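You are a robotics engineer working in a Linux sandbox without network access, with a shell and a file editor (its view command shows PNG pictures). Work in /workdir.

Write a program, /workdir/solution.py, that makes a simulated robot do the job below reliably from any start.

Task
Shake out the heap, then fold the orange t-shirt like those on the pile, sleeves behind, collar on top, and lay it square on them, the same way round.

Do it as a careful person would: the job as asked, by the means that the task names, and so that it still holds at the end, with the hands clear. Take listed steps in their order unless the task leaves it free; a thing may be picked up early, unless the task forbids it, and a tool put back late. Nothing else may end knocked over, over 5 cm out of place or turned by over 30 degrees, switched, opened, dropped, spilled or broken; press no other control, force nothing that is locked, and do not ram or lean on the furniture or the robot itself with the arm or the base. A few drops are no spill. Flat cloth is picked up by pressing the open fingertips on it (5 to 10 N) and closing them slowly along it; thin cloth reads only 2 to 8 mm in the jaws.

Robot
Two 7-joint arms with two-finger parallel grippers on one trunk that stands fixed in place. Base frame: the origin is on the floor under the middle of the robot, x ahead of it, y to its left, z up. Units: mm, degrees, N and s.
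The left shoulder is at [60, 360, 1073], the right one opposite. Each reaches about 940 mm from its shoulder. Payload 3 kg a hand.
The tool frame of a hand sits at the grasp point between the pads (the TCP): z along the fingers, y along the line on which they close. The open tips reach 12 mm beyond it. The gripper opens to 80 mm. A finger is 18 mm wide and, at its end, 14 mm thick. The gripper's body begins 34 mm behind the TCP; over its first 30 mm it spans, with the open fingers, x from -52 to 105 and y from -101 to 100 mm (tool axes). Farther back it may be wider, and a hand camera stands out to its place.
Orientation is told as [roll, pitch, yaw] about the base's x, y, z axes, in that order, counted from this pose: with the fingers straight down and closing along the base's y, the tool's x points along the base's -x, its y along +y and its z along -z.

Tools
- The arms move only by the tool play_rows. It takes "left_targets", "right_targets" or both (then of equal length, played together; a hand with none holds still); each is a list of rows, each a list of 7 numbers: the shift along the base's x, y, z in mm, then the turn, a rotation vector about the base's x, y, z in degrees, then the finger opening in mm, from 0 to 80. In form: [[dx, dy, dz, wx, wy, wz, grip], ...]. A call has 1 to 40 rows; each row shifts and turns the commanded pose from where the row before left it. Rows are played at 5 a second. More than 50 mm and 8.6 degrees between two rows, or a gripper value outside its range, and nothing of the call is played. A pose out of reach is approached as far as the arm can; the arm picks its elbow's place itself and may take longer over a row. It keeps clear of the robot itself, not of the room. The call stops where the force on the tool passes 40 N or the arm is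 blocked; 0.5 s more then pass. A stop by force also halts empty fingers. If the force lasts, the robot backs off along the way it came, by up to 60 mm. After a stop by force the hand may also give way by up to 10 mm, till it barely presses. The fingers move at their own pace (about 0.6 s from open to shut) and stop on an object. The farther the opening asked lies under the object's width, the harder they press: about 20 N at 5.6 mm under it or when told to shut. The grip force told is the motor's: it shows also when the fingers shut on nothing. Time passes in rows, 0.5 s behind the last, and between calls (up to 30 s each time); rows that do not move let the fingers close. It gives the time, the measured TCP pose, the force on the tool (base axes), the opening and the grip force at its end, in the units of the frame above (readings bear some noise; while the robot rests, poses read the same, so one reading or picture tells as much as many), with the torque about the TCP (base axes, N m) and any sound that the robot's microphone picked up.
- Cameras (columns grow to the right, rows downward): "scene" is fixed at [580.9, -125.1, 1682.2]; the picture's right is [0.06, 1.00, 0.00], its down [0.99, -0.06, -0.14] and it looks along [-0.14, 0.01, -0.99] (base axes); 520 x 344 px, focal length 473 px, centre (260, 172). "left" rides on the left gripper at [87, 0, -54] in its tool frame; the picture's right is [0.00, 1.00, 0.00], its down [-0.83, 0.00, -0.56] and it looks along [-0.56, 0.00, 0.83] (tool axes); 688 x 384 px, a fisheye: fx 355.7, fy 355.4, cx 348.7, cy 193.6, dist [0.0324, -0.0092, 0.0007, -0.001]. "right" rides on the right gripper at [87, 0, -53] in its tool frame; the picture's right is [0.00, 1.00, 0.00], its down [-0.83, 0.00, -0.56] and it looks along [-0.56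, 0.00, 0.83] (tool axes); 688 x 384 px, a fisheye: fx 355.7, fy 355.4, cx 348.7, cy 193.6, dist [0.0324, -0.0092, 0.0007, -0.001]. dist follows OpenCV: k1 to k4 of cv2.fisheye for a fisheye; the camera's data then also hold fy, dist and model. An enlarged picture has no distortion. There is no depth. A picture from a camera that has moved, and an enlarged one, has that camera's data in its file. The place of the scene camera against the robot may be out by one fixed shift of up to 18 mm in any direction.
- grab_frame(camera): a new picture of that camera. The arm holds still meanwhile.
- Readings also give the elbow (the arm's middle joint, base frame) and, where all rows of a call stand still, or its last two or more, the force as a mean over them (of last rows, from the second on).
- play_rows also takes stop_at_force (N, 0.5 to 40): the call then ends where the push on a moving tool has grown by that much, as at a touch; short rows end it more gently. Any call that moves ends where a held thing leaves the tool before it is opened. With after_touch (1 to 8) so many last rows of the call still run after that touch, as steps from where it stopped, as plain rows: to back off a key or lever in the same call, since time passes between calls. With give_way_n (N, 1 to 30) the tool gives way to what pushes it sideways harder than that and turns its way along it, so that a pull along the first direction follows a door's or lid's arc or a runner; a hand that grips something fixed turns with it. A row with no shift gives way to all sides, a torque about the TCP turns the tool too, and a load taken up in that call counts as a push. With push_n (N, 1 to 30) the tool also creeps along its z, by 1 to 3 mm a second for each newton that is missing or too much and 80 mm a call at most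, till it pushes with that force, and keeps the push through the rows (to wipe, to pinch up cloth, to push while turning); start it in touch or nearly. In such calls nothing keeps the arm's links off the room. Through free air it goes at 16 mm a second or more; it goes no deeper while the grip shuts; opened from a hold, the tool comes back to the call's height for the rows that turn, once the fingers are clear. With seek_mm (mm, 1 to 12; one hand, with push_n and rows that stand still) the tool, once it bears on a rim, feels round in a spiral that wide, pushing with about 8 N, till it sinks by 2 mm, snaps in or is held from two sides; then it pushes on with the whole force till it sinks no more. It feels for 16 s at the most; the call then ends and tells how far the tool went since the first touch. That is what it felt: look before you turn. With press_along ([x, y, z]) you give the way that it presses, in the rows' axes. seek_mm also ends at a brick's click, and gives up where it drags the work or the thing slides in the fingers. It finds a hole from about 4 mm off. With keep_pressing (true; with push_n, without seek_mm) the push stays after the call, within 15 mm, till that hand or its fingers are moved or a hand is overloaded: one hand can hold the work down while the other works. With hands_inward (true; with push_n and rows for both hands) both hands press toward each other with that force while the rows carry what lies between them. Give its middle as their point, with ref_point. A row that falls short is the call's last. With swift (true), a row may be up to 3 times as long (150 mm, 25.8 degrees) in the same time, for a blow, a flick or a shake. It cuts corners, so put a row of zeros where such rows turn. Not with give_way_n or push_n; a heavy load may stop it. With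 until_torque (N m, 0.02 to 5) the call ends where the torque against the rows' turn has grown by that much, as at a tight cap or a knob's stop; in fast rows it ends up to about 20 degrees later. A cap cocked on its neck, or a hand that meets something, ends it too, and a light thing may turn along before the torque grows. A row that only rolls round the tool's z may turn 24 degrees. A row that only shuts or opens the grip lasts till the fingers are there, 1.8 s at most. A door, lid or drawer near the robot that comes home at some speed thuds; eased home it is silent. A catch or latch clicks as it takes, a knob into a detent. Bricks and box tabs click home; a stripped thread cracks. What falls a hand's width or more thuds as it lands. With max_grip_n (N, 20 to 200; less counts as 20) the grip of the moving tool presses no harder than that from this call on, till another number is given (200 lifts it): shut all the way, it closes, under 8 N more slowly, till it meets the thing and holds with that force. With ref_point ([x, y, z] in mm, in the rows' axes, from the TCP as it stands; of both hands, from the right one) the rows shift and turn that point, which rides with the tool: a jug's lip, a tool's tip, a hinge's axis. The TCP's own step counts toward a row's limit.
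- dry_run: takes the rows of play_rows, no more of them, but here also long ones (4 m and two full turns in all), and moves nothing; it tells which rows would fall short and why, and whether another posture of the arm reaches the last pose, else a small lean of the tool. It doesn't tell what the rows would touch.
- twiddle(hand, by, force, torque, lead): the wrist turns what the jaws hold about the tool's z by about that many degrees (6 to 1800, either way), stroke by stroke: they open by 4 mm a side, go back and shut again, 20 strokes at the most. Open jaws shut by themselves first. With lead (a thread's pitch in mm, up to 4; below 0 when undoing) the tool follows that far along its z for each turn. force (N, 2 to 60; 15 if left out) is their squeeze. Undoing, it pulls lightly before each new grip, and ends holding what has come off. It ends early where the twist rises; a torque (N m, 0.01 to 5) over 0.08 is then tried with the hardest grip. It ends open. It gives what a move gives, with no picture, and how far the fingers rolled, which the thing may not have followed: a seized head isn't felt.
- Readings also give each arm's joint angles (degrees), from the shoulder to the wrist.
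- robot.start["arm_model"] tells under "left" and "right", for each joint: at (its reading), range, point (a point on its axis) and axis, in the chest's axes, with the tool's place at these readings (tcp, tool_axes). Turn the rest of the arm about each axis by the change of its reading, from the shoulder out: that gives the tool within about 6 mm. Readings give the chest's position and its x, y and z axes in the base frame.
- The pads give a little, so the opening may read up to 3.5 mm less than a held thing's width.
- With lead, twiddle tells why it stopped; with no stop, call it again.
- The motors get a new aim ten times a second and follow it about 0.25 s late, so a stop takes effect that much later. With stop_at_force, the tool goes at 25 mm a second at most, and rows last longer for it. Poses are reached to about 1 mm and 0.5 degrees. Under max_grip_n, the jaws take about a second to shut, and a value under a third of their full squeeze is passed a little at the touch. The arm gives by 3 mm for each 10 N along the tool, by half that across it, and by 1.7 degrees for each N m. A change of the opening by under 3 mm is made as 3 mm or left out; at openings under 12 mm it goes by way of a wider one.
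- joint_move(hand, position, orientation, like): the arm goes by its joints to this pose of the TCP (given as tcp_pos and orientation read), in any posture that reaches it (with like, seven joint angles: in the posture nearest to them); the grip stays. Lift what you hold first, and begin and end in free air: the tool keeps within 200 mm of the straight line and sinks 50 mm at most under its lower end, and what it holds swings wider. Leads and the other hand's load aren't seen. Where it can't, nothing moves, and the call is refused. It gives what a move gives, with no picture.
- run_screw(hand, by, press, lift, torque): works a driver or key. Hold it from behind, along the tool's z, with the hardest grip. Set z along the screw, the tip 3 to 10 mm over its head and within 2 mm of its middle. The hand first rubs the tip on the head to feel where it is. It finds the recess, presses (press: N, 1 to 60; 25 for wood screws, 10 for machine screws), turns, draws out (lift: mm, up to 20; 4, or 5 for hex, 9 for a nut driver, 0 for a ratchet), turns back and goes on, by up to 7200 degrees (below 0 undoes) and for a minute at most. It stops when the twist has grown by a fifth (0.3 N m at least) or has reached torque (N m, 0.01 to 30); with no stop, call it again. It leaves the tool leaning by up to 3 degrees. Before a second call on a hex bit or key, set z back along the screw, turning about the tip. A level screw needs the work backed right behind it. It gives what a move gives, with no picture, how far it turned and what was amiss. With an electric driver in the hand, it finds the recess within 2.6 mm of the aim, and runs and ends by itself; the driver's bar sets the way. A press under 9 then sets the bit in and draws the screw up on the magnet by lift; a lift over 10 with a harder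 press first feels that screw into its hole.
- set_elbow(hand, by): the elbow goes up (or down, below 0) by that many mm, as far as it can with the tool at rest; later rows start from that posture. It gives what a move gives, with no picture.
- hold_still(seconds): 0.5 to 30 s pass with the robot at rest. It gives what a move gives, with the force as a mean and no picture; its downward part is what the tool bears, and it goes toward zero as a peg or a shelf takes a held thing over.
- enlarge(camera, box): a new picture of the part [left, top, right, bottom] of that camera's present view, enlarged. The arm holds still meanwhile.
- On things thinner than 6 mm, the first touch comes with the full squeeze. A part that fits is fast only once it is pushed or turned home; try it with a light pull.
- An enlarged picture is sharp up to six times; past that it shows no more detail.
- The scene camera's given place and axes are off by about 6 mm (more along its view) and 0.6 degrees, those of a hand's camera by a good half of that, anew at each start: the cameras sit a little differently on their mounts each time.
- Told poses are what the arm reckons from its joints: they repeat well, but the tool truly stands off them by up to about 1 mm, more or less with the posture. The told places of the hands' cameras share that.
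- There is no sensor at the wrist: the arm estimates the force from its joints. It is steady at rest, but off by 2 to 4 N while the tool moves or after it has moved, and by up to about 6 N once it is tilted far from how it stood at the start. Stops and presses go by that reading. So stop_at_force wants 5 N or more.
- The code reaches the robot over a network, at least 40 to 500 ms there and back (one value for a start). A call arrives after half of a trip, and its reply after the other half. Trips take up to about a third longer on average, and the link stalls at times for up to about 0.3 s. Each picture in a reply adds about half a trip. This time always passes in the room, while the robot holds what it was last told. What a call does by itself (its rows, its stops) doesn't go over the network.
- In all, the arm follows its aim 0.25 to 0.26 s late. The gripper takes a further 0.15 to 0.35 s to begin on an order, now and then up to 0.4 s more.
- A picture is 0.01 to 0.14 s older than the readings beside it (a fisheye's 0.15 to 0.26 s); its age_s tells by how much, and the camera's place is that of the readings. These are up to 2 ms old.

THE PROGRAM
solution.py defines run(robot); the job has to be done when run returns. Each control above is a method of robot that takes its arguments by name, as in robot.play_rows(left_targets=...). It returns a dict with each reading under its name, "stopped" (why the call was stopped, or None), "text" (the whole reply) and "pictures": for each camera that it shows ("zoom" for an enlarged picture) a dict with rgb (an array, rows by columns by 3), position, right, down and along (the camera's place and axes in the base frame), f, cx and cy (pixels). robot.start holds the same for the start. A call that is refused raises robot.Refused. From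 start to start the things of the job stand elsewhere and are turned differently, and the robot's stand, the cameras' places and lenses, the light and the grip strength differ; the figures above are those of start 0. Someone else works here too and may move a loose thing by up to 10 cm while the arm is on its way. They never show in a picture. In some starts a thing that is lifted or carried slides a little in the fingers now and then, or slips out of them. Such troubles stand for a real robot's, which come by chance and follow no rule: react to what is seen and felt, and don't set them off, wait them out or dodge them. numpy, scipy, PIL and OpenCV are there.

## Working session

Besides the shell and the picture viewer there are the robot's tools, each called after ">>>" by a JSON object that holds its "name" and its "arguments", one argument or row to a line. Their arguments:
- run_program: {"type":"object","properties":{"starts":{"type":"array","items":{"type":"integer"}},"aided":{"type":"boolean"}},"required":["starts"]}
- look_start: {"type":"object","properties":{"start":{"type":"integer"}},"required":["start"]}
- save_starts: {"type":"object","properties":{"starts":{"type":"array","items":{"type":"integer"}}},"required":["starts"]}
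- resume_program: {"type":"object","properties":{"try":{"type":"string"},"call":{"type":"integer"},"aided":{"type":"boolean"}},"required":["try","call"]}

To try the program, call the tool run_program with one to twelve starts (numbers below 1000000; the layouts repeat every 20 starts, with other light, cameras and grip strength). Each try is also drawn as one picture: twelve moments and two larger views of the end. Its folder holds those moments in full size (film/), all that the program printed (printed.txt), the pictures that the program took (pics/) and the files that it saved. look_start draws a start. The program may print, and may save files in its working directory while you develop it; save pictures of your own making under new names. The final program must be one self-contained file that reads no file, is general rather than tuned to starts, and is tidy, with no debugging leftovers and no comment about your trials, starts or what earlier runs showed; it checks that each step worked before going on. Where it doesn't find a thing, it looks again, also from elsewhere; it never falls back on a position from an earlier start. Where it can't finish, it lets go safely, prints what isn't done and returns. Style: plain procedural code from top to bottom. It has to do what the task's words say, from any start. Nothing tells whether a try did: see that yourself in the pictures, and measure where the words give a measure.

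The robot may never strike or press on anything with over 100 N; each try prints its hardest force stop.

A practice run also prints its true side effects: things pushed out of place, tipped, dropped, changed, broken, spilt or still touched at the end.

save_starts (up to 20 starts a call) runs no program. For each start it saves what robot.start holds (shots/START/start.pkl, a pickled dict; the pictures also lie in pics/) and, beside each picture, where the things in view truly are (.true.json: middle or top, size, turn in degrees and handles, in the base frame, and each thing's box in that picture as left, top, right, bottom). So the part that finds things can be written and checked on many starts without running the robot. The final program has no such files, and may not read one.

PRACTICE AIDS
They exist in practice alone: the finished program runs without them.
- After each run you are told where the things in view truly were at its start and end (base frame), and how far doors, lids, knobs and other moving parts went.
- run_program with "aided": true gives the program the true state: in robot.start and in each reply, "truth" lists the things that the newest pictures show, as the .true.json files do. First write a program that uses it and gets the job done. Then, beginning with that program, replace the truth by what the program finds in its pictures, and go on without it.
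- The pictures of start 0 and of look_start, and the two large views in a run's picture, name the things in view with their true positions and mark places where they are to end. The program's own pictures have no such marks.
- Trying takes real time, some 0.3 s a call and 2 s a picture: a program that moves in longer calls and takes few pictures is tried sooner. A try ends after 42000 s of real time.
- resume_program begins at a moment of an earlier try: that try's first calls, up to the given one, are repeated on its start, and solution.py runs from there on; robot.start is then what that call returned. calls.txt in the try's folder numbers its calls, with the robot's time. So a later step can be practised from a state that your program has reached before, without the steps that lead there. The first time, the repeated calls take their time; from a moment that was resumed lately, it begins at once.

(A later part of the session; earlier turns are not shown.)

```bash
cd /workdir; cat dev/d_steps.py dev/z_dev.py dev/e5.py
```

```text
# ---------------------------------------------------------------- shaking out

WIDTH = 182.0
HEM_CORNER, SLEEVE_TIP = vec(160, 0), vec(253, 314)


def tip_toward(mask, score, radius=50):
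    """The point of the mask that scores highest, and the way into the cloth from it."""
    points = places(mask)
    tip = points[np.argsort(score(points))[-4:]].mean(0)
    return tip, unit(points[np.linalg.norm(points - tip, axis=1) < radius].mean(0) - tip)


def trail_out(name):
    """Lifts the shirt by one hand, shakes it and draws it out on the table, lowest point first."""
    start, end = vec(440, -40 - SIDE[name] * 190), vec(785, -40 + SIDE[name] * 245)
    glide({name: at(name, spot_of(name), 250), OTHER[name]: parked(OTHER[name])}, {name: at(name, start, 560, yaw=0.0)})
    shake([name])
    glide({name: at(name, start, 500)}, {name: at(name, end, 45)})
    check_hold([name])


def chord_swing():
    return wrap(90 - bearing(spot_of('left') - spot_of('right')))


def shake_out():
    """Takes the shirt by two opposite ends, shakes it and lays it down."""
    mask = look(20)
    middle = places(mask).mean(0)
    tip, inward = tip_toward(mask, lambda points: np.linalg.norm(points - middle, axis=1))
    name = 'right' if tip[1] < 60 else 'left'
    if name == 'left':
        glide({'right': parked('right')})
    pinch({name: (tip, inward)}, DEV['rope'])
    for _ in range(4):
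        trail_out(name)
        holder, name = name, OTHER[name]
        mask = look(8, name, holding=True)
        tip, inward = tip_toward(mask, lambda points: np.linalg.norm(points - spot_of(holder), axis=1))
        length = np.linalg.norm(tip - spot_of(holder))
        log('rope', length)
        if length > 445:
            break
        let_go([holder])
        glide({holder: parked(holder)})
        pinch({name: (tip, inward)}, DEV['rope'])
    else:
        raise Setback('the shirt does not hang out to its full length')
    pinch({name: (tip, inward)}, DEV['rope'], swing=-SIDE[name] * 38)
    span = np.linalg.norm(spot_of('left') - spot_of('right')) + 10
    yaws = {name: yaw_of(name) + chord_swing() for name in hands}

    def pair(x, height, slack=0.0):
        return {name: at(name, (x, SIDE[name] * (span - slack) / 2), height, yaw=yaws[name]) for name in hands}

    glide({name: at(name, spot_of(name), 150) for name in hands}, pair(700, 420))
    shake(hands)
    glide(pair(850, 370), pair(850, 330), pair(470, 30), pair(440, 10, 8))
    check_hold(hands)
    let_go(hands)


# ---------------------------------------------------------------- folding

def lies_free(lie, point):
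    """Whether no distant part of the shirt lies on or under this point of it."""
    normal = heading(lie[3])
    beyond = point @ normal - lie[4]
    twin = point - 2 * beyond * normal
    return abs(beyond) < 45 or cv2.pointPolygonTest(OUTLINE.astype(np.float32), tuple(map(float, twin)), True) < -15


def side_grasps(mask, lie, side):
    """Grasps for the hem's corner and the sleeve's tip on one side, set on the outline as it is seen."""
    grasps = []
    for corner, inner in ((HEM_CORNER, (120, 40)), (SLEEVE_TIP, (198, 302))):
        expected = on_table(lie, corner * (side, 1))
        outward = unit(expected - on_table(lie, vec(*inner) * (side, 1)))
        grasps.append(tip_toward(mask, lambda points: (points - expected) @ outward - 0.4 * np.linalg.norm(points - expected, axis=1), 40))
    sleeve_hand = 'left' if grasps[1][0][1] > grasps[0][0][1] else 'right'
    return {OTHER[sleeve_hand]: grasps[0], sleeve_hand: grasps[1]}, sleeve_hand


def turn_over(ends, rest, arch=0.8, step=32.0):
    """Carries what the hands hold in an arch to the ends, where it comes to rest at that height."""
    starts = {name: spot_of(name) for name in ends}
    stops = []
    for share, rise in ((0.2, 0.5), (0.45, 1.0), (0.6, 1.0), (0.85, 0.5), (1.0, 0.0)):
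        stops.append({name: at(name, starts[name] + share * (ends[name] - starts[name]),
                               rest + rise * arch * np.linalg.norm(ends[name] - starts[name]) / 2 * 0.9) for name in ends})
    glide(*stops, step=step)
    check_hold(ends)


def lay_and_fold(mask, lie, side):
    """Hangs the shirt from one side, lays it on its front and folds that side in. Gives the lie expected."""
    grasps, sleeve_hand = side_grasps(mask, lie, side)
    hem_hand, sense = OTHER[sleeve_hand], SIDE[sleeve_hand]
    pinch(grasps, DEV['style'], swing=wrap(90 - bearing(grasps['left'][0] - grasps['right'][0])))
    holds = {hem_hand: HEM_CORNER + hands[hem_hand]['depth'] * heading(135), sleeve_hand: SLEEVE_TIP + hands[sleeve_hand]['depth'] * heading(192)}
    chord = holds[sleeve_hand] - holds[hem_hand]
    span, swing, tilt = np.linalg.norm(chord) + 6, chord_swing(), DEV['tilt']
    log('span', np.linalg.norm(spot_of('left') - spot_of('right')), span, 'swing', swing)
    yaws = {name: yaw_of(name) + swing for name in hands}
    middle = (spot_of('left') + spot_of('right')) / 2
    half = span / 2 * heading(90 - swing / 2)
    turned = np.degrees(np.arcsin(tilt / span) - np.arctan2(*chord))
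    drop = (holds[sleeve_hand] - SLEEVE_TIP * (-1, 1)) @ heading(turned)

    def pair(x, height, way):
        """The sleeve's hand at x and height; the hem's hand is lower, or on the table behind it."""
        below = np.clip(height - 14, 0, tilt)
        y = -15 + sense * (np.sqrt(span ** 2 - tilt ** 2) / 2 - 50)
        return {sleeve_hand: at(sleeve_hand, (x, y), height, yaw=yaws[sleeve_hand]),
                hem_hand: at(hem_hand, (x - way * (tilt - below), y - sense * np.sqrt(span ** 2 - tilt ** 2)), height - below, yaw=yaws[hem_hand])}

    glide({name: at(name, middle + SIDE[name] * half, 260, yaw=yaws[name] - swing / 2) for name in hands}, pair(620, drop + 60, -1))
    shake(hands)
    peek('hang', ('left', 'right'))
    way = -1
    glide(pair(890, drop + 40, way), pair(890, drop + 8, way), pair(385 + tilt, tilt + 14, way), pair(380, 14, way))
    check_hold(hands)
    if face_up(sense):
        way = 1
        glide(pair(620, 300, -1), pair(600, drop + 40, way), pair(410, drop + 40, way), pair(410, drop + 8, way), pair(410 + drop - 90, 110, way))
        peek('away')
    along = heading(sense * (90 - way * turned))
    inward = across(along) * sense * way
    origin = spot_of(sleeve_hand) + (holds[sleeve_hand][0] - (96 if way > 0 else 0)) * inward + (260 - holds[sleeve_hand][1]) * along
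    ends = {name: origin + (holds[name][1] - 260) * along + (holds[name][0] - WIDTH - 4) * inward for name in hands}
    log('ends', ends['left'], ends['right'], 'origin', origin)
    if way > 0:
        glide({name: at(name, ends[name] - 0.9 * (holds[name][0] - WIDTH / 2) * inward, 0.85 * (holds[name][0] - WIDTH / 2)) for name in hands},
              {name: at(name, ends[name], 14) for name in hands}, step=32)
        check_hold(hands)
    else:
        turn_over(ends, 14)
    let_go(hands)
    turn = bearing(along) - 90
    return vec(*origin, turn, 180 if heading(turn) @ inward > 0 else 0, WIDTH / 2)


def fold_other_side(mask, lie):
    side = -np.sign(heading(lie[3])[0])
    normal = heading(lie[2] + lie[3])
    crease = on_table(lie, lie[4] * heading(lie[3]) + (0, 0)) @ normal - WIDTH
    grasps, sleeve_hand = side_grasps(mask, lie, side)
    pinch(grasps, DEV['style'])
    ends = {}
    for name, (tip, inward) in grasps.items():
        held = tip + hands[name]['depth'] * inward
        ends[name] = held + (2 * (crease - held @ normal) - 6) * normal
    turn_over(ends, 18)
    let_go(hands)


def box_of(mask, along):
    """Middle, lengthwise direction (the one nearer to along), length and width of the mask's box."""
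    points = places(mask).astype(np.float32)
    turn = wrap(cv2.minAreaRect(points)[2], 90, bearing(along))
    axes = np.array([heading(turn), across(heading(turn))])
    low, high = np.percentile(points @ axes.T, [0.3, 99.7], axis=0)
    return (low + high) / 2 @ axes, axes[0], *(high - low + 3)


def end_of(mask, middle, outward):
    offsets = places(mask) - middle
    return middle + outward * (offsets @ outward)[np.abs(offsets @ across(outward)) < 10].max()


def swing_strip(mask, collar):
    """Presses on both ends of the strip and slides it round until its collar points at the robot."""
    middle, collar, length, width = box_of(mask, collar)
    collar_hand = 'left' if collar[1] > 0 else 'right'
    swing = wrap(SIDE[collar_hand] * 165 - bearing(collar))
    ways = {collar_hand: collar, OTHER[collar_hand]: -collar}
    half = length / 2 - 48
    above, down, rows = {}, {}, {}
    for name, way in ways.items():
        above[name], down[name] = touch_down(name, middle + half * way, -swing / 2, 30.0)
    glide(above, down)
    goal = vec(650, -SIDE[collar_hand] * 15)
    for name, way in ways.items():
        track = [touch_down(name, middle + share * (goal - middle) + half * heading(bearing(way) + share * swing), (share - 0.5) * swing, 30.0)[1][0]
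                 for share in np.linspace(0, 1, 16)]
        rows[name] = [[0, 0, 0, 0, 0, 0, 30]] + rows_along(track, 30)
    play(rows, push_n=DEV['press'])
    glide({name: raised(name, 130) for name in hands})
    return heading(bearing(collar) + swing)


def side_by_side(spots, inward, style):
    """Pinches two close spots of one edge, the hand cameras turned outward."""
    first, second = sorted(spots, key=lambda spot: -spot[1])
    turn = bearing(first - second) - 90
    yaws = {name: turn - SIDE[name] * 90 for name in hands}
    apart = unit(first - second) * 110
    glide({'left': at('left', first + apart, 200, yaws['left']), 'right': at('right', second - apart, 200, yaws['right'])})
    pinch({'left': (first, inward), 'right': (second, inward)}, style, 'edge_deep', yaws=yaws)


def part_hands():
    apart = unit(spot_of('left') - spot_of('right')) * 110
    glide({name: at(name, spot_of(name) + SIDE[name] * apart, 220) for name in hands})


def fold_in_half(mask, collar, style, arch):
    middle, collar, length, width = box_of(mask, collar)
    spots = [end_of(mask, middle + s * 68 * across(collar), collar) for s in (1, -1)]
    side_by_side(spots, -collar, style)
    travel = 2 * (np.mean((np.array(spots) - middle) @ collar) - hands['left']['depth']) + 8 + 22
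    turn_over({name: spot_of(name) - travel * collar for name in hands}, 22, arch)
    let_go(hands)
    part_hands()
    return -collar

# ---------------------------------------------------------------- dev
import pickle, time, traceback
DEV = {'n': 0, 't0': time.time(), 'truth': {}, 'clock': 0}
STARTS = {0: [627, 122, 1006], 1: [618, 158, 1015], 2: [581, 116, 1105], 3: [679, 44, 1062], 4: [407, 55, 1051], 5: [478, 78, 1003], 6: [664, 152, 1054], 7: [561, 141, 1084], 8: [522, 151, 1047], 9: [581, 108, 1013], 10: [534, 130, 1033], 11: [478, 81, 1011], 12: [526, 98, 1112], 13: [678, 135, 1110], 14: [629, 152, 1067], 15: [407, 56, 1072], 16: [536, 118, 1042], 17: [596, 154, 1105], 18: [630, 117, 1096], 19: [538, 139, 1008]}

def fmt(x):
    if isinstance(x, (np.ndarray, list, tuple)):
        return '[' + ','.join(fmt(y) for y in x) + ']'
    if isinstance(x, (float, np.floating)):
        return '%.3f' % x if 0 < abs(x) < 1 else ('%.1f' % x if abs(x) < 100 else '%.0f' % x)
    return str(x)

def log(*a):
    with open('log.txt', 'a') as f:
        f.write('%4.0f %5.1f ' % (time.time() - DEV['t0'], DEV['clock']) + ' '.join(fmt(x) for x in a) + '\n')

_note = note
def note(reply):
    _note(reply)
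    DEV['clock'] = reply.get('clock', DEV['clock'])
    for t in reply.get('truth') or []:
        DEV['truth'][t['name'][:5] + ('_top' if t['name'].startswith('folded') and t['centre'][2] > 765 else '')] = t
    return reply

_play = play
def play(rows, **options):
    import sys
    f = sys._getframe(1); who = []
    while f and len(who) < 3 and f.f_code.co_name != 'run':
        who.append(f.f_code.co_name); f = f.f_back
    want = {n: hands[n]['pose'][:3] + np.sum(np.array(rows[n], float)[:, :3], 0) for n in rows}
    try:
        r = _play(rows, **options)
    except Setback as e:
        log('   STOP', '<'.join(who), str(e), *[(n[0], hands[n]['pose'][:3]) for n in rows]); raise
    DEV['calls'] = DEV.get('calls', 0) + 1
    log('   ', '<'.join(who), *['%s %s miss %.0f gap %.1f F %s J %s' % (n[0].upper(), fmt(hands[n]['pose'][:3]), np.linalg.norm(want[n] - hands[n]['pose'][:3]), hands[n]['gap'], fmt(np.round(r[n + '_wrist_force']).astype(int)), fmt(np.round(r[n + '_joint angles']).astype(int))) for n in rows])
    return r

def save(p, tag):
    DEV['n'] += 1
    pickle.dump((p, dict(DEV['truth'])), open('%02d_%s.pkl' % (DEV['n'], tag), 'wb'))
    t = DEV['truth'].get('small', {})
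    log('pic', DEV['n'], tag, *[t.get(k) for k in ('own_corners', 'neck', 'lies_open', 'top_z')])

_picture_from = picture_from
def picture_from(name):
    p = _picture_from(name)
    save(p, DEV.get('tag', 'look'))
    return p

def peek(tag, cams=('scene',)):
    for c in cams:
        save(note(rig['robot'].grab_frame(camera=c))['pictures'][c], tag + '_' + c)

def stage(tag):
    DEV['tag'] = tag
    log('STAGE', tag)

def begin(robot):
    rig['robot'] = robot
    rig['table'] = 738.0
    note(robot.start)
    for name, hand in hands.items():
        hand['grip'] = 0.0 if hand['gap'] < 13 else min(80.0, hand['gap'])
    p = np.array(robot.start['left_tcp_pos'])
    DEV['v'] = min(STARTS, key=lambda k: np.linalg.norm(p - STARTS[k]))

def face_up(sense):
    peek('laid')
    T = np.array(DEV['truth']['small']['own_corners'])
    hem = int(np.argmin(T[:2, 0]))
    up = (hem == 0) != (sense < 0)
    log('hem', hem, 'sense', sense, 'face up', up)
    return up

def view_pile():
    glide({'left': (vec(640, 420, 1150, 0, -34, 0), 80.0), 'right': parked('right')})
    picture_from('left')
    P = DEV['truth']['folde_top']
    log('pile', P['centre'], P['yaw'] + 90)
    return vec(*P['centre'][:2]), heading(P['yaw'] + 90)

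def transport(mask, collar, mode, lift):
    middle, collar, length, width = box_of(mask, collar)
    log('packet', middle, bearing(collar), length, width)
    pile, way = view_pile()
    if mode == 'corner':
        offset = vec(-length / 2, width / 2)
    else:
        offset = vec(0, width / 2)
    outward = unit(offset @ np.array([collar, across(collar)]))
    edge = end_of(mask, middle, outward)
    pinch({'left': (edge, -outward)}, 'across' if mode == 'corner' else 'edge')
    reach = np.linalg.norm(spot_of('left') - middle)
    start = spot_of('left')
    final = unit(pile - start + 80 * unit(pile - start) - 0 * outward)
    end = pile + reach * final
    yaw = yaw_of('left') + wrap(bearing(final) - bearing(outward))
    glide({'left': at('left', start + 60 * unit(final + outward), 44 + lift)}, {'left': at('left', pile - 20 * final, 44 + lift, yaw=yaw)}, step=30)
    peek('climb')
    glide({'left': at('left', end - 30 * final, 44 + 30)}, {'left': at('left', end, 44 + 12)}, step=25)
    check_hold(['left'])
    let_go(['left'])
    stage('placed')
    view_pile()
    glide({'left': (vec(450, 250, 1000, 35, 8, 6), 80.0)})
    picture_from('left')

def run(robot):
    begin(robot)
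    v = DEV['v']
    DEV['style'] = ('across', 'across', 'across', 'wide', 'wide', 'wide', 'diag', 'tilt', 'across', 'tilt', 'diag', 'wide')[v % 12]
    DEV['rope'] = 'wide' if DEV['style'] == 'wide' else 'across'
    DEV['tilt'] = (85, 50, 20)[v % 3]
    half = ('edge', 'edge_thin')[v // 2 % 2]
    DEV['press'] = (7, 4)[v % 2]
    arch = (0.8, 0.45)[v // 3 % 2]
    mode, lift = (('corner', 30), ('edge', 50), ('corner', 70), ('edge', 110))[v // 3 % 4]
    log('variant', v, DEV['style'], DEV['tilt'], half, arch, mode, lift)
    try:
        stage('heap')
        fresh = True
        while True:
            if DEV['clock'] > 165: raise Setback('out of time')
            try:
                if fresh:
                    stage('heap')
                    shake_out()
                stage('spread')
                mask = look()
                lie, misfit = fit_lie(mask, lies_around(mask))
                sides = [s for s in (1, -1) if lies_free(lie, vec(145 * s, 15)) and lies_free(lie, vec(231 * s, 309))]
                log('lie', lie, misfit, sides)
                if misfit > 0.22 or not sides:
                    fresh = True
                    continue
                side = max(sides, key=lambda s: abs((on_table(lie, HEM_CORNER * (s, 1)) - on_table(lie, SLEEVE_TIP * (s, 1)))[1]) - abs(on_table(lie, HEM_CORNER * (s, 1))[1]))
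                stage('side')
                expected = lay_and_fold(mask, lie, side)
                stage('fold1')
                mask = look(10)
                lie, misfit = fit_lie(mask, [expected])
                log('expected', expected, 'lie', lie, misfit)
                if misfit < 0.2 and abs(lie[4] * 1.0 + 0 - 91) < 150 and abs(wrap(lie[3] - expected[3])) < 15:
                    break
                fresh = False
            except Setback as e:
                log('SETBACK', str(e))
                let_go(hands)
                fresh = DEV['tag'] == 'heap'
        stage('side2')
        fold_other_side(mask, lie)
        stage('fold2')
        mask = look(12)
        collar = heading(lie[2] + 90)
        log('strip', *box_of(mask, collar))
        collar = swing_strip(mask, collar)
        stage('swung')
        mask = look(12)
        log('strip', *box_of(mask, collar))
        collar = fold_in_half(mask, collar, half, arch)
        stage('half')
        mask = look(18)
        stage('pile')
        transport(mask, collar, mode, lift)
        print('done', v)
    except Exception as e:
        log('END', traceback.format_exc()[-600:])
        print('gave up', v, DEV.get('tag'), str(e)[:80])
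        try:
            let_go(hands); stage('end'); look()
        except Exception as e:
            log('END2', str(e))
```

```bash
cd /workdir; cat dev/sl.py | head -30; cat dev/m5.py; cut -c1-120 runs/010_start1/log.txt | head -60; grep -h rope runs/010_start*/log.txt | awk '{print $2,$4}' | tr '\n' ';'
```

```text
"""short log: python3 dev/sl.py run [starts...]"""
import sys,re,glob
run=sys.argv[1]
ks=sys.argv[2:] or sorted((d.split('start')[1] for d in glob.glob(f'/workdir/runs/{run}_start*')),key=int)
for k in ks:
    out=[]
    for l in open(f'/workdir/runs/{run}_start{k}/log.txt'):
        m=re.match(r'\s*(\d+)\s+([\d.]+) (.*)',l)
        if not m: continue
        t=m.group(3)
        if t.startswith('   '):
            miss=[float(x) for x in re.findall(r'miss (\d+)',t)]
            if 'STOP' in t: out.append(t.strip()[:110])
            elif 'glide' in t and max(miss)>8: out.append('MISS %s %s'%(t.split()[0][:40],miss))
            continue
        if t.startswith(('pic ','STAGE','ends','hem ','span','END','origin')): continue
        out.append(('%d:'%float(m.group(2)) if not t.startswith('PINCH') else '')+t.replace('PINCH ','P ').replace('across','ac').replace('heap ','').replace('.0,',',')[:130])
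    print('==',k,' | '.join(out))
from mock import *
os.makedirs('/tmp/mock',exist_ok=True); os.chdir('/tmp/mock')
def trial(k,hyp,up):
    print('== layout',k,'hyp',hyp,'up',up); open('log.txt','w')
    G=load(); R=Robot(k); vec=G['vec']; M={}
    G['save']=lambda *a:None; G['face_up']=lambda *a:up
    G['DEV']['truth']['folde_top']={'centre':[600,440,771],'yaw':-90}
    def patch(p,z):
        f=sys._getframe(2); L=f.f_locals; run=f
        while run.f_code.co_name!='run': run=run.f_back
        V=run.f_locals; tag=G['DEV']['tag']
        if tag=='heap':
            if not L['holding']: return poly(G,[(520,-200),(700,-240),(710,-80),(560,-30)])
            h=G['OTHER'][L['name']]; e=G['spot_of'](h); d=G['unit'](vec(440,-40-G['SIDE'][h]*190)-e); M['n']=M.get('n',0)+1
            return poly(G,[e,e+300*d+60*G['across'](d),e+(490 if M['n']>k%2 else 400)*d,e+300*d-60*G['across'](d)])
        if tag=='spread':
            a,b=vec(440,235),vec(440,-235); A,C=vec(145,15),vec(-235,310)
            g=[(A,C),(C,A),(A*(-1,1),C*(-1,1)),(C*(-1,1),A*(-1,1)),(C,C*(-1,1))][hyp]
            n=-G['across'](G['unit'](g[1]-g[0])); lie=vec(0,0,G['bearing'](b-a)-G['bearing'](g[1]-g[0]),G['bearing'](n),g[0]@n)
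            lie[:2]=(a+b)/2-G['on_table'](lie,(g[0]+g[1])/2); return G['silhouette'](lie)>0
        if tag=='fold1': return G['silhouette'](V['expected'])>0
        if tag=='fold2':
            lie=V['lie']; M['a']=G['heading'](lie[2]+90); M['c']=G['on_table'](lie,vec(0,216)); return rect(G,M['c'],M['a'],432,182)
        if tag=='swung':
            M['c']=vec(650,-np.sign(M['a'][1])*15); M['a']=V['collar']; return rect(G,M['c'],M['a'],432,182)
        if tag=='half': return rect(G,M['c']+M['a']*-108,M['a'],215,182)
        return rect(G,vec(700,40),vec(1,0),215,182)
    G['orange_patch']=lambda p,z:(patch(p,z),None)
    G['run'](R); print('   clock',R.t)
    for l in open('log.txt'):
        if any(w in l for w in ('END','File','Error','span','ends')): print(l.rstrip())
for a in [(0,0,0),(1,1,0),(2,2,0),(3,3,1),(4,4,1),(5,0,1),(6,1,1),(7,0,0),(9,1,0)]: trial(*a)
   0   0.0 variant 1 across 50 edge 0.800 corner 30
   0   0.0 STAGE heap
   0   0.0 STAGE heap
   5   2.5     glide<look<shake_out L [428,500,1080] miss 2 gap 80.0 F [-2,-1,2] J [-3,-29,-17,145,-9,63,-14] R [524,-70
  24   2.5 pic 1 heap [[608,-197,741],[588,-147,742],[606,-37.0,741],[673,-193,741]] [616,-124,797] 0.180 857
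  44   6.3     glide<pinch_once<pinch R [680,-202,766] miss 1 gap 43.9 F [1,1,1] J [9,43,6,105,-6,33,47]
 184   9.6     pinch_once<pinch<shake_out R [681,-202,762] miss 4 gap 7.8 F [2,2,7] J [9,43,5,104,-7,32,48]
 277  11.0     pinch_once<pinch<shake_out R [680,-202,776] miss 5 gap 6.9 F [0,1,-1] J [9,41,5,105,-6,34,47]
 277  11.0 PINCH heap [r,across,6.9]
 305  11.0 pic 2 pinch_right [[607,-198,741],[588,-147,742],[605,-37.0,741],[666,-203,742]] [628,-106,776] 0.190 835
 441  15.6     glide<trail_out<shake_out L [430,500,1080] miss 0 gap 80.0 F [-1,-1,1] J [-3,-28,-16,145,-9,63,-13] R [44
 492  17.7     shake<trail_out<shake_out R [440,149,1310] miss 1 gap 6.8 F [1,1,-1] J [36,22,26,55,-10,103,58]
 625  22.0     glide<trail_out<shake_out R [785,-285,795] miss 1 gap 6.6 F [0,0,-1] J [0,53,8,80,-8,48,10]
 707  25.1     glide<look<shake_out L [524,69.0,1298] miss 2 gap 80.0 F [0,-1,1] J [17,10,14,70,4,111,33]
 715  25.1 pic 3 heap [[656,-117,741],[474,-53.0,749],[555,-6.0,758],[787,-311,759]] [745,-155,746] 0.390 797
 715  25.1 rope 385
 761  27.7     let_go<shake_out R [784,-285,920] miss 1 gap 50.4 F [0,-1,-2] J [0,41,8,80,-6,59,10]
 769  30.6     glide<shake_out R [430,-500,1080] miss 1 gap 80.0 F [2,1,0] J [-18,-27,-3,145,-1,62,-20]
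 782  34.0     glide<pinch_once<pinch L [497,-65.3,767] miss 2 gap 43.9 F [1,-2,1] J [30,40,14,112,-18,30,10]
 955  42.3     pinch_once<pinch<shake_out L [496,-65.3,755] miss 12 gap 0.0 F [-2,-2,7] J [30,41,13,111,-18,29,11]
 978  43.5     pinch_once<pinch<shake_out L [496,-65.5,770] miss 3 gap 0.0 F [-1,0,1] J [30,39,14,112,-18,30,10]
 978  43.5 PINCH heap [l,across,0.0]
 980  43.5 pic 4 pinch_left [[656,-117,741],[472,-50.0,750],[554,-6.0,757],[785,-317,741]] [743,-152,747] 0.400 792
 989  45.7     glide<pinch_once<pinch L [504,-72.3,765] miss 1 gap 55.6 F [-1,-2,0] J [30,41,14,109,-18,32,10]
1068  49.8     pinch_once<pinch<shake_out L [503,-72.5,755] miss 11 gap 2.6 F [-1,0,6] J [30,43,14,109,-18,31,10]
1095  51.0     pinch_once<pinch<shake_out L [502,-72.0,769] miss 4 gap 2.6 F [-2,-1,1] J [30,41,14,110,-18,32,10]
1095  51.0 PINCH heap [l,retry,2.6]
1101  51.0 pic 5 pinch_left [[656,-117,741],[476,-58.0,770],[553,-6.0,757],[785,-317,741]] [743,-152,747] 0.390 792
1164  54.9     glide<trail_out<shake_out L [440,-230,1310] miss 0 gap 2.6 F [-2,-1,1] J [43,24,22,56,-10,85,61] R [430,-
1195  57.0     shake<trail_out<shake_out L [440,-230,1310] miss 1 gap 2.6 F [0,0,0] J [43,24,22,56,-10,85,61]
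1269  61.2     glide<trail_out<shake_out L [786,205,796] miss 1 gap 2.6 F [0,-1,1] J [8,55,6,75,-6,50,15]
1330  64.2     glide<look<shake_out R [525,-70.2,1299] miss 1 gap 80.0 F [0,0,0] J [5,12,29,70,2,111,35]
1337  64.2 pic 6 heap [[556,37.0,753],[759,189,778],[554,0.0,746],[600,-219,743]] [529,-93.0,759] 0.410 790
1337  64.2 rope 478
1423  68.4     glide<pinch_once<pinch R [598,-212,765] miss 1 gap 43.9 F [1,-1,-1] J [-4,35,17,123,-23,25,-58]
1511  72.2     pinch_once<pinch<shake_out R [599,-212,754] miss 11 gap 2.9 F [1,0,8] J [-3,36,16,122,-24,24,-57]
1541  73.4     pinch_once<pinch<shake_out R [597,-213,769] miss 4 gap 2.9 F [2,0,0] J [-4,34,17,123,-23,26,-58]
1541  73.4 PINCH heap [r,across,2.9]
1548  73.4 pic 7 pinch_right [[556,37.0,753],[758,190,778],[554,0.0,746],[597,-217,755]] [529,-93.0,759] 0.410 790
1611  76.7     glide<shake_out L [699,235,1170] miss 1 gap 2.6 F [0,-1,1] J [8,17,3,81,-1,82,36] R [700,-234,1170] miss 
1650  79.0     shake<shake_out L [699,234,1170] miss 1 gap 2.6 F [-1,-1,1] J [9,17,3,81,-1,82,36] R [700,-234,1170] miss
1835  83.2     glide<shake_out L [440,230,760] miss 1 gap 2.6 F [0,0,2] J [16,21,2,153,-3,6,45] R [440,-230,760] miss 1 
1938  85.8     let_go<shake_out L [440,230,884] miss 2 gap 49.7 F [-1,0,-1] J [14,-4,5,156,1,28,42] R [441,-231,884] mis
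1938  85.8 STAGE spread
1946  89.7     glide<look L [429,502,1081] miss 2 gap 79.7 F [-1,-1,1] J [0,-29,-19,144,-10,63,-13] R [526,-69.6,1299] m
1948  89.7 pic 8 spread [[621,45.0,742],[434,187,754],[739,127,745],[454,-234,745]] [647,-116,742] 0.620 777
1949  89.7 lie [516,-24.9,228,312,-116] 0.090 [-1]
1949  89.7 STAGE side
1965  94.7     glide<pinch_once<pinch L [446,188,764] miss 2 gap 43.7 F [-2,-2,1] J [28,21,-3,150,5,9,-52] R [708,114,76
2257 107.8     pinch_once<pinch<lay_and_fold L [446,188,758] miss 7 gap 7.9 F [0,-2,7] J [28,23,-2,149,5,8,-53] R [709,1
2304 109.6     pinch_once<pinch<lay_and_fold L [446,188,773] miss 3 gap 3.8 F [-1,-1,1] J [28,20,-3,150,4,10,-52] R [708
2304 109.6 PINCH side [l,across,3.8] [r,across,3.2]
2313 109.6 pic 9 pinch_left [[620,47.0,742],[443,194,763],[738,128,756],[453,-234,745]] [650,-111,742] 0.600 781
2323 109.6 pic 10 pinch_right [[620,47.0,742],[443,194,763],[738,128,756],[453,-234,745]] [650,-111,742] 0.600 781
2323 109.6 span 273 312 swing -74.4
2405 113.7     glide<lay_and_fold L [620,186,1242] miss 3 gap 3.5 F [-1,-4,0] J [24,5,-8,87,0,88,-131] R [620,-117,1292]
2449 115.9     shake<lay_and_fold L [620,187,1243] miss 1 gap 3.5 F [-1,-5,1] J [23,5,-7,87,0,88,-131] R [618,-117,1294]
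2457 115.9 pic 11 hang_left [[652,172,997],[626,192,1233],[636,-142,1278],[603,10.0,849]] [613,-128,1062] 0.150 1289
2466 115.9 pic 12 hang_right [[651,173,997],[626,192,1233],[636,-141,1278],[582,6.0,848]] [591,-130,1062] 0.160 1289
2592 122.1     glide<lay_and_fold L [430,190,764] miss 0 gap 3.5 F [0,-5,3] J [29,20,-3,152,6,7,-128] R [384,-119,764] m
27.1 232;64.2 493;25.1 385;64.2 478;178.5 405;208.2 477;27.3 215;57.0 359;90.2 413;119.2 452;26.9 479;27.4 183;84.8 298;112.3 443;179.4 374;212.5 450;28.2 231;67.6 471;31.7 347;66.0 417;100.7 425;134.8 407;181.7 447;33.9 493;80.1 476;134.5 384;167.5 438;204.2 418;236.3 357;23.6 438;55.0 374;85.7 422;111.7 453;29.3 406;57.8 436;93.3 415;140.2 525;26.4 412;53.0 446;25.4 395;83.3 409;108.2 464;
```

```bash
cd /workdir; cat dev/mock.py dev/vw.py
```

```text
"""kinematic mock: python3 dev/mock.py variant kind"""
import sys,os; sys.path.insert(0,'/workdir/dev')
import geo, numpy as np, cv2, pickle
from scipy.spatial.transform import Rotation as Rot
from scipy.spatial.distance import cdist
def body(h,q):
    P,T,pts,ax=geo.fk(h,q,True); S=[]
    def cap(a,b,r):
        for t in np.linspace(0,1,8): S.append([*(a+t*(b-a)),r])
    cap(pts[3],pts[4],55); cap(pts[4],P-T[:,2]*207,55); cap(P-T[:,2]*260,P-T[:,2]*110,48)
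    cap(P-T[:,2]*66-T[:,1]*70,P-T[:,2]*66+T[:,1]*70,34); cap(P-T[:,2]*66,P-T[:,2]*66+T[:,0]*85,28); cap(P,P-T[:,2]*40,14)
    return np.array(S)
class Refused(Exception): pass
class Robot:
    Refused=Refused
    def __init__(s,k):
        st=pickle.load(open(f'/workdir/shots/{k}/start.pkl','rb')); s.start=st; s.t=0
        s.q={h:np.array(st[h+'_joint angles'],float) for h in('left','right')}
        s.P={};s.T={};s.g={}
        for h in s.q: s.P[h]=np.array(st[h+'_tcp_pos'],float); s.T[h]=geo.ori(*st[h+'_orientation']); s.g[h]=80
        s.floor=754.6
    def reply(s):
        r={'clock':s.t,'stopped':None,'text':'','pictures':{}}
        for h in s.q:
            r[h+'_tcp_pos']=s.P[h].copy(); r[h+'_orientation']=Rot.from_matrix(s.T[h]@geo.R0.T).as_euler('xyz',degrees=True)
            r[h+'_finger_gap']=max(s.g[h],3); r[h+'_wrist_force']=[0,0,0]; r[h+'_joint angles']=s.q[h]; r[h+'_grip_force']=0
        return r
    def play_rows(s,left_targets=None,right_targets=None,**o):
        R={h:v for h,v in(('left',left_targets),('right',right_targets)) if v}
        n=len(next(iter(R.values()))); assert n<=40 and all(len(v)==n for v in R.values())
        k=3 if o.get('swift') else 1; worst=0; near=1e9; low=1e9; lim=''
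        if o.get('push_n'):
            for h in R: s.P[h]=s.P[h]+s.T[h][:,2]*min(80,(s.P[h][2]-s.floor)/-s.T[h][2,2])
        for i in range(n):
            for h in R:
                row=np.array(R[h][i]); assert np.linalg.norm(row[:3])<=50*k and np.linalg.norm(row[3:6])<=8.6*k and 0<=row[6]<=80,row
                s.P[h]=s.P[h]+row[:3]; s.T[h]=Rot.from_rotvec(row[3:6],degrees=True).as_matrix()@s.T[h]; s.g[h]=row[6]
                s.q[h],e,a=geo.ik(h,s.P[h],s.T[h],s.q[h],30); worst=max(worst,e+3*a)
                lo,hi=np.array(geo.AM[h]['range']).T
                for j in np.where((s.q[h]<lo+4)|(s.q[h]>hi-4))[0]: lim=f'{h} J{j+1}={s.q[h][j]:.0f}'
                low=min(low,min((s.P[h]+s.T[h]@[x,y,-34])[2] for x,y in((-32,101),(32,101),(-32,-101),(32,-101),(105,30),(105,-30),(-52,0))))
            A,B=body('left',s.q['left']),body('right',s.q['right'])
            near=min(near,(cdist(A[:,:3],B[:,:3])-A[:,3:]-B[:,3]).min())
        s.t+=n*0.2+0.7
        f=sys._getframe(1); who=[]
        while f and f.f_code.co_name!='run':
            if f.f_code.co_name not in('play','glide'): who.append(f.f_code.co_name)
            f=f.f_back
        s.w=getattr(s,'w',0)+bool(worst>3 or near<18 or low<742 or lim)
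        if (worst>3 or near<18 or low<742 or lim) and s.w<=3: print('  !! t=%.0f'%s.t,'<'.join(who),'miss %.0f near %.0f low %.0f'%(worst,near,low),lim,*[np.round(s.P[h]) for h in R])
        return s.reply()
    def grab_frame(s,camera):
        r=s.reply(); r['pictures']={camera:{}}; s.t+=0.4; return r
    def hold_still(s,seconds): s.t+=seconds; return s.reply()
def load():
    G={}; exec(compile(open('/workdir/solution.py').read(),'solution.py','exec'),G); return G
def poly(G,pts):
    m=np.zeros(G['CELLS'],np.uint8); cv2.fillPoly(m,[np.int32(((np.array(pts)-G['CORNER'])/G['CELL'])[:,::-1])],1); return m>0
def rect(G,c,a,L,W):
    b=G['across'](a); return poly(G,[c+s*a*L/2+t*b*W/2 for s,t in((1,1),(1,-1),(-1,-1),(-1,1))])
"""Viewing helpers: from vw import *"""
import sys,glob,pickle,re,os
sys.path.insert(0,'/workdir/dev')
from mont import mont
class Setback(Exception): pass
exec(open('/workdir/dev/a_head.py').read()); exec(open('/workdir/dev/b_see.py').read())
def show(p,mask,lie=None,txt='',pts=(),z=744,box=(20,290,60,400)):
    im=plan_view(p,z)[0].astype(np.uint8)[...,::-1].copy()
    if mask is not None: cv2.drawContours(im,cv2.findContours(mask.astype(np.uint8),cv2.RETR_LIST,cv2.CHAIN_APPROX_NONE)[0],-1,(0,255,0),1)
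    if lie is not None:
        n=heading(lie[3])
        for pc in (cut(OUTLINE,n,lie[4]),cut(OUTLINE,-n,-lie[4])):
            if len(pc)>2: cv2.polylines(im,[np.int32(((on_table(lie,pc)-CORNER)/CELL)[:,::-1]*16)],True,(255,0,0),1,cv2.LINE_AA,shift=4)
    for k,q in enumerate(pts): cv2.circle(im,tuple(np.int32((np.array(q[:2])-CORNER)/CELL)[::-1].tolist()),2,(255,255,255) if k<2 else (0,0,0),-1)
    im=im[box[0]:box[1],box[2]:box[3]][::-1,::-1].copy(); cv2.putText(im,txt,(3,14),0,0.45,(0,0,0),1)
    return im
def load(f): return pickle.load(open(f,'rb'))
def tile(f,box=(20,290,60,400),outline=False):
    p,T=load(f)[:2]; txt=re.sub(r'.*runs/\d+_start','',f)[:-4]
    if re.search('_(left|right|scene|zoom).pkl',f):
        im=p['rgb'][...,::-1].copy(); cv2.putText(im,txt,(3,20),0,0.7,(255,255,255),2); return im
    try: m=orange_patch(p,746)[0] if outline else None
    except Exception: m=None
    return show(p,m,None,txt,pts=T.get('small',{}).get('own_corners',[]) or [],z=746,box=box)
if __name__=='__main__':
    if os.path.exists('/tmp/m.png'): os.remove('/tmp/m.png')
    files=[f for a in sys.argv[3:] for f in sorted(glob.glob('/workdir/runs/'+a+'*.pkl'))]
    box=tuple(map(int,os.environ.get('BOX','20,290,60,400').split(',')))
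    mont([tile(f,box) for f in files],'/tmp/m.png',int(sys.argv[1]),int(sys.argv[2]))
```

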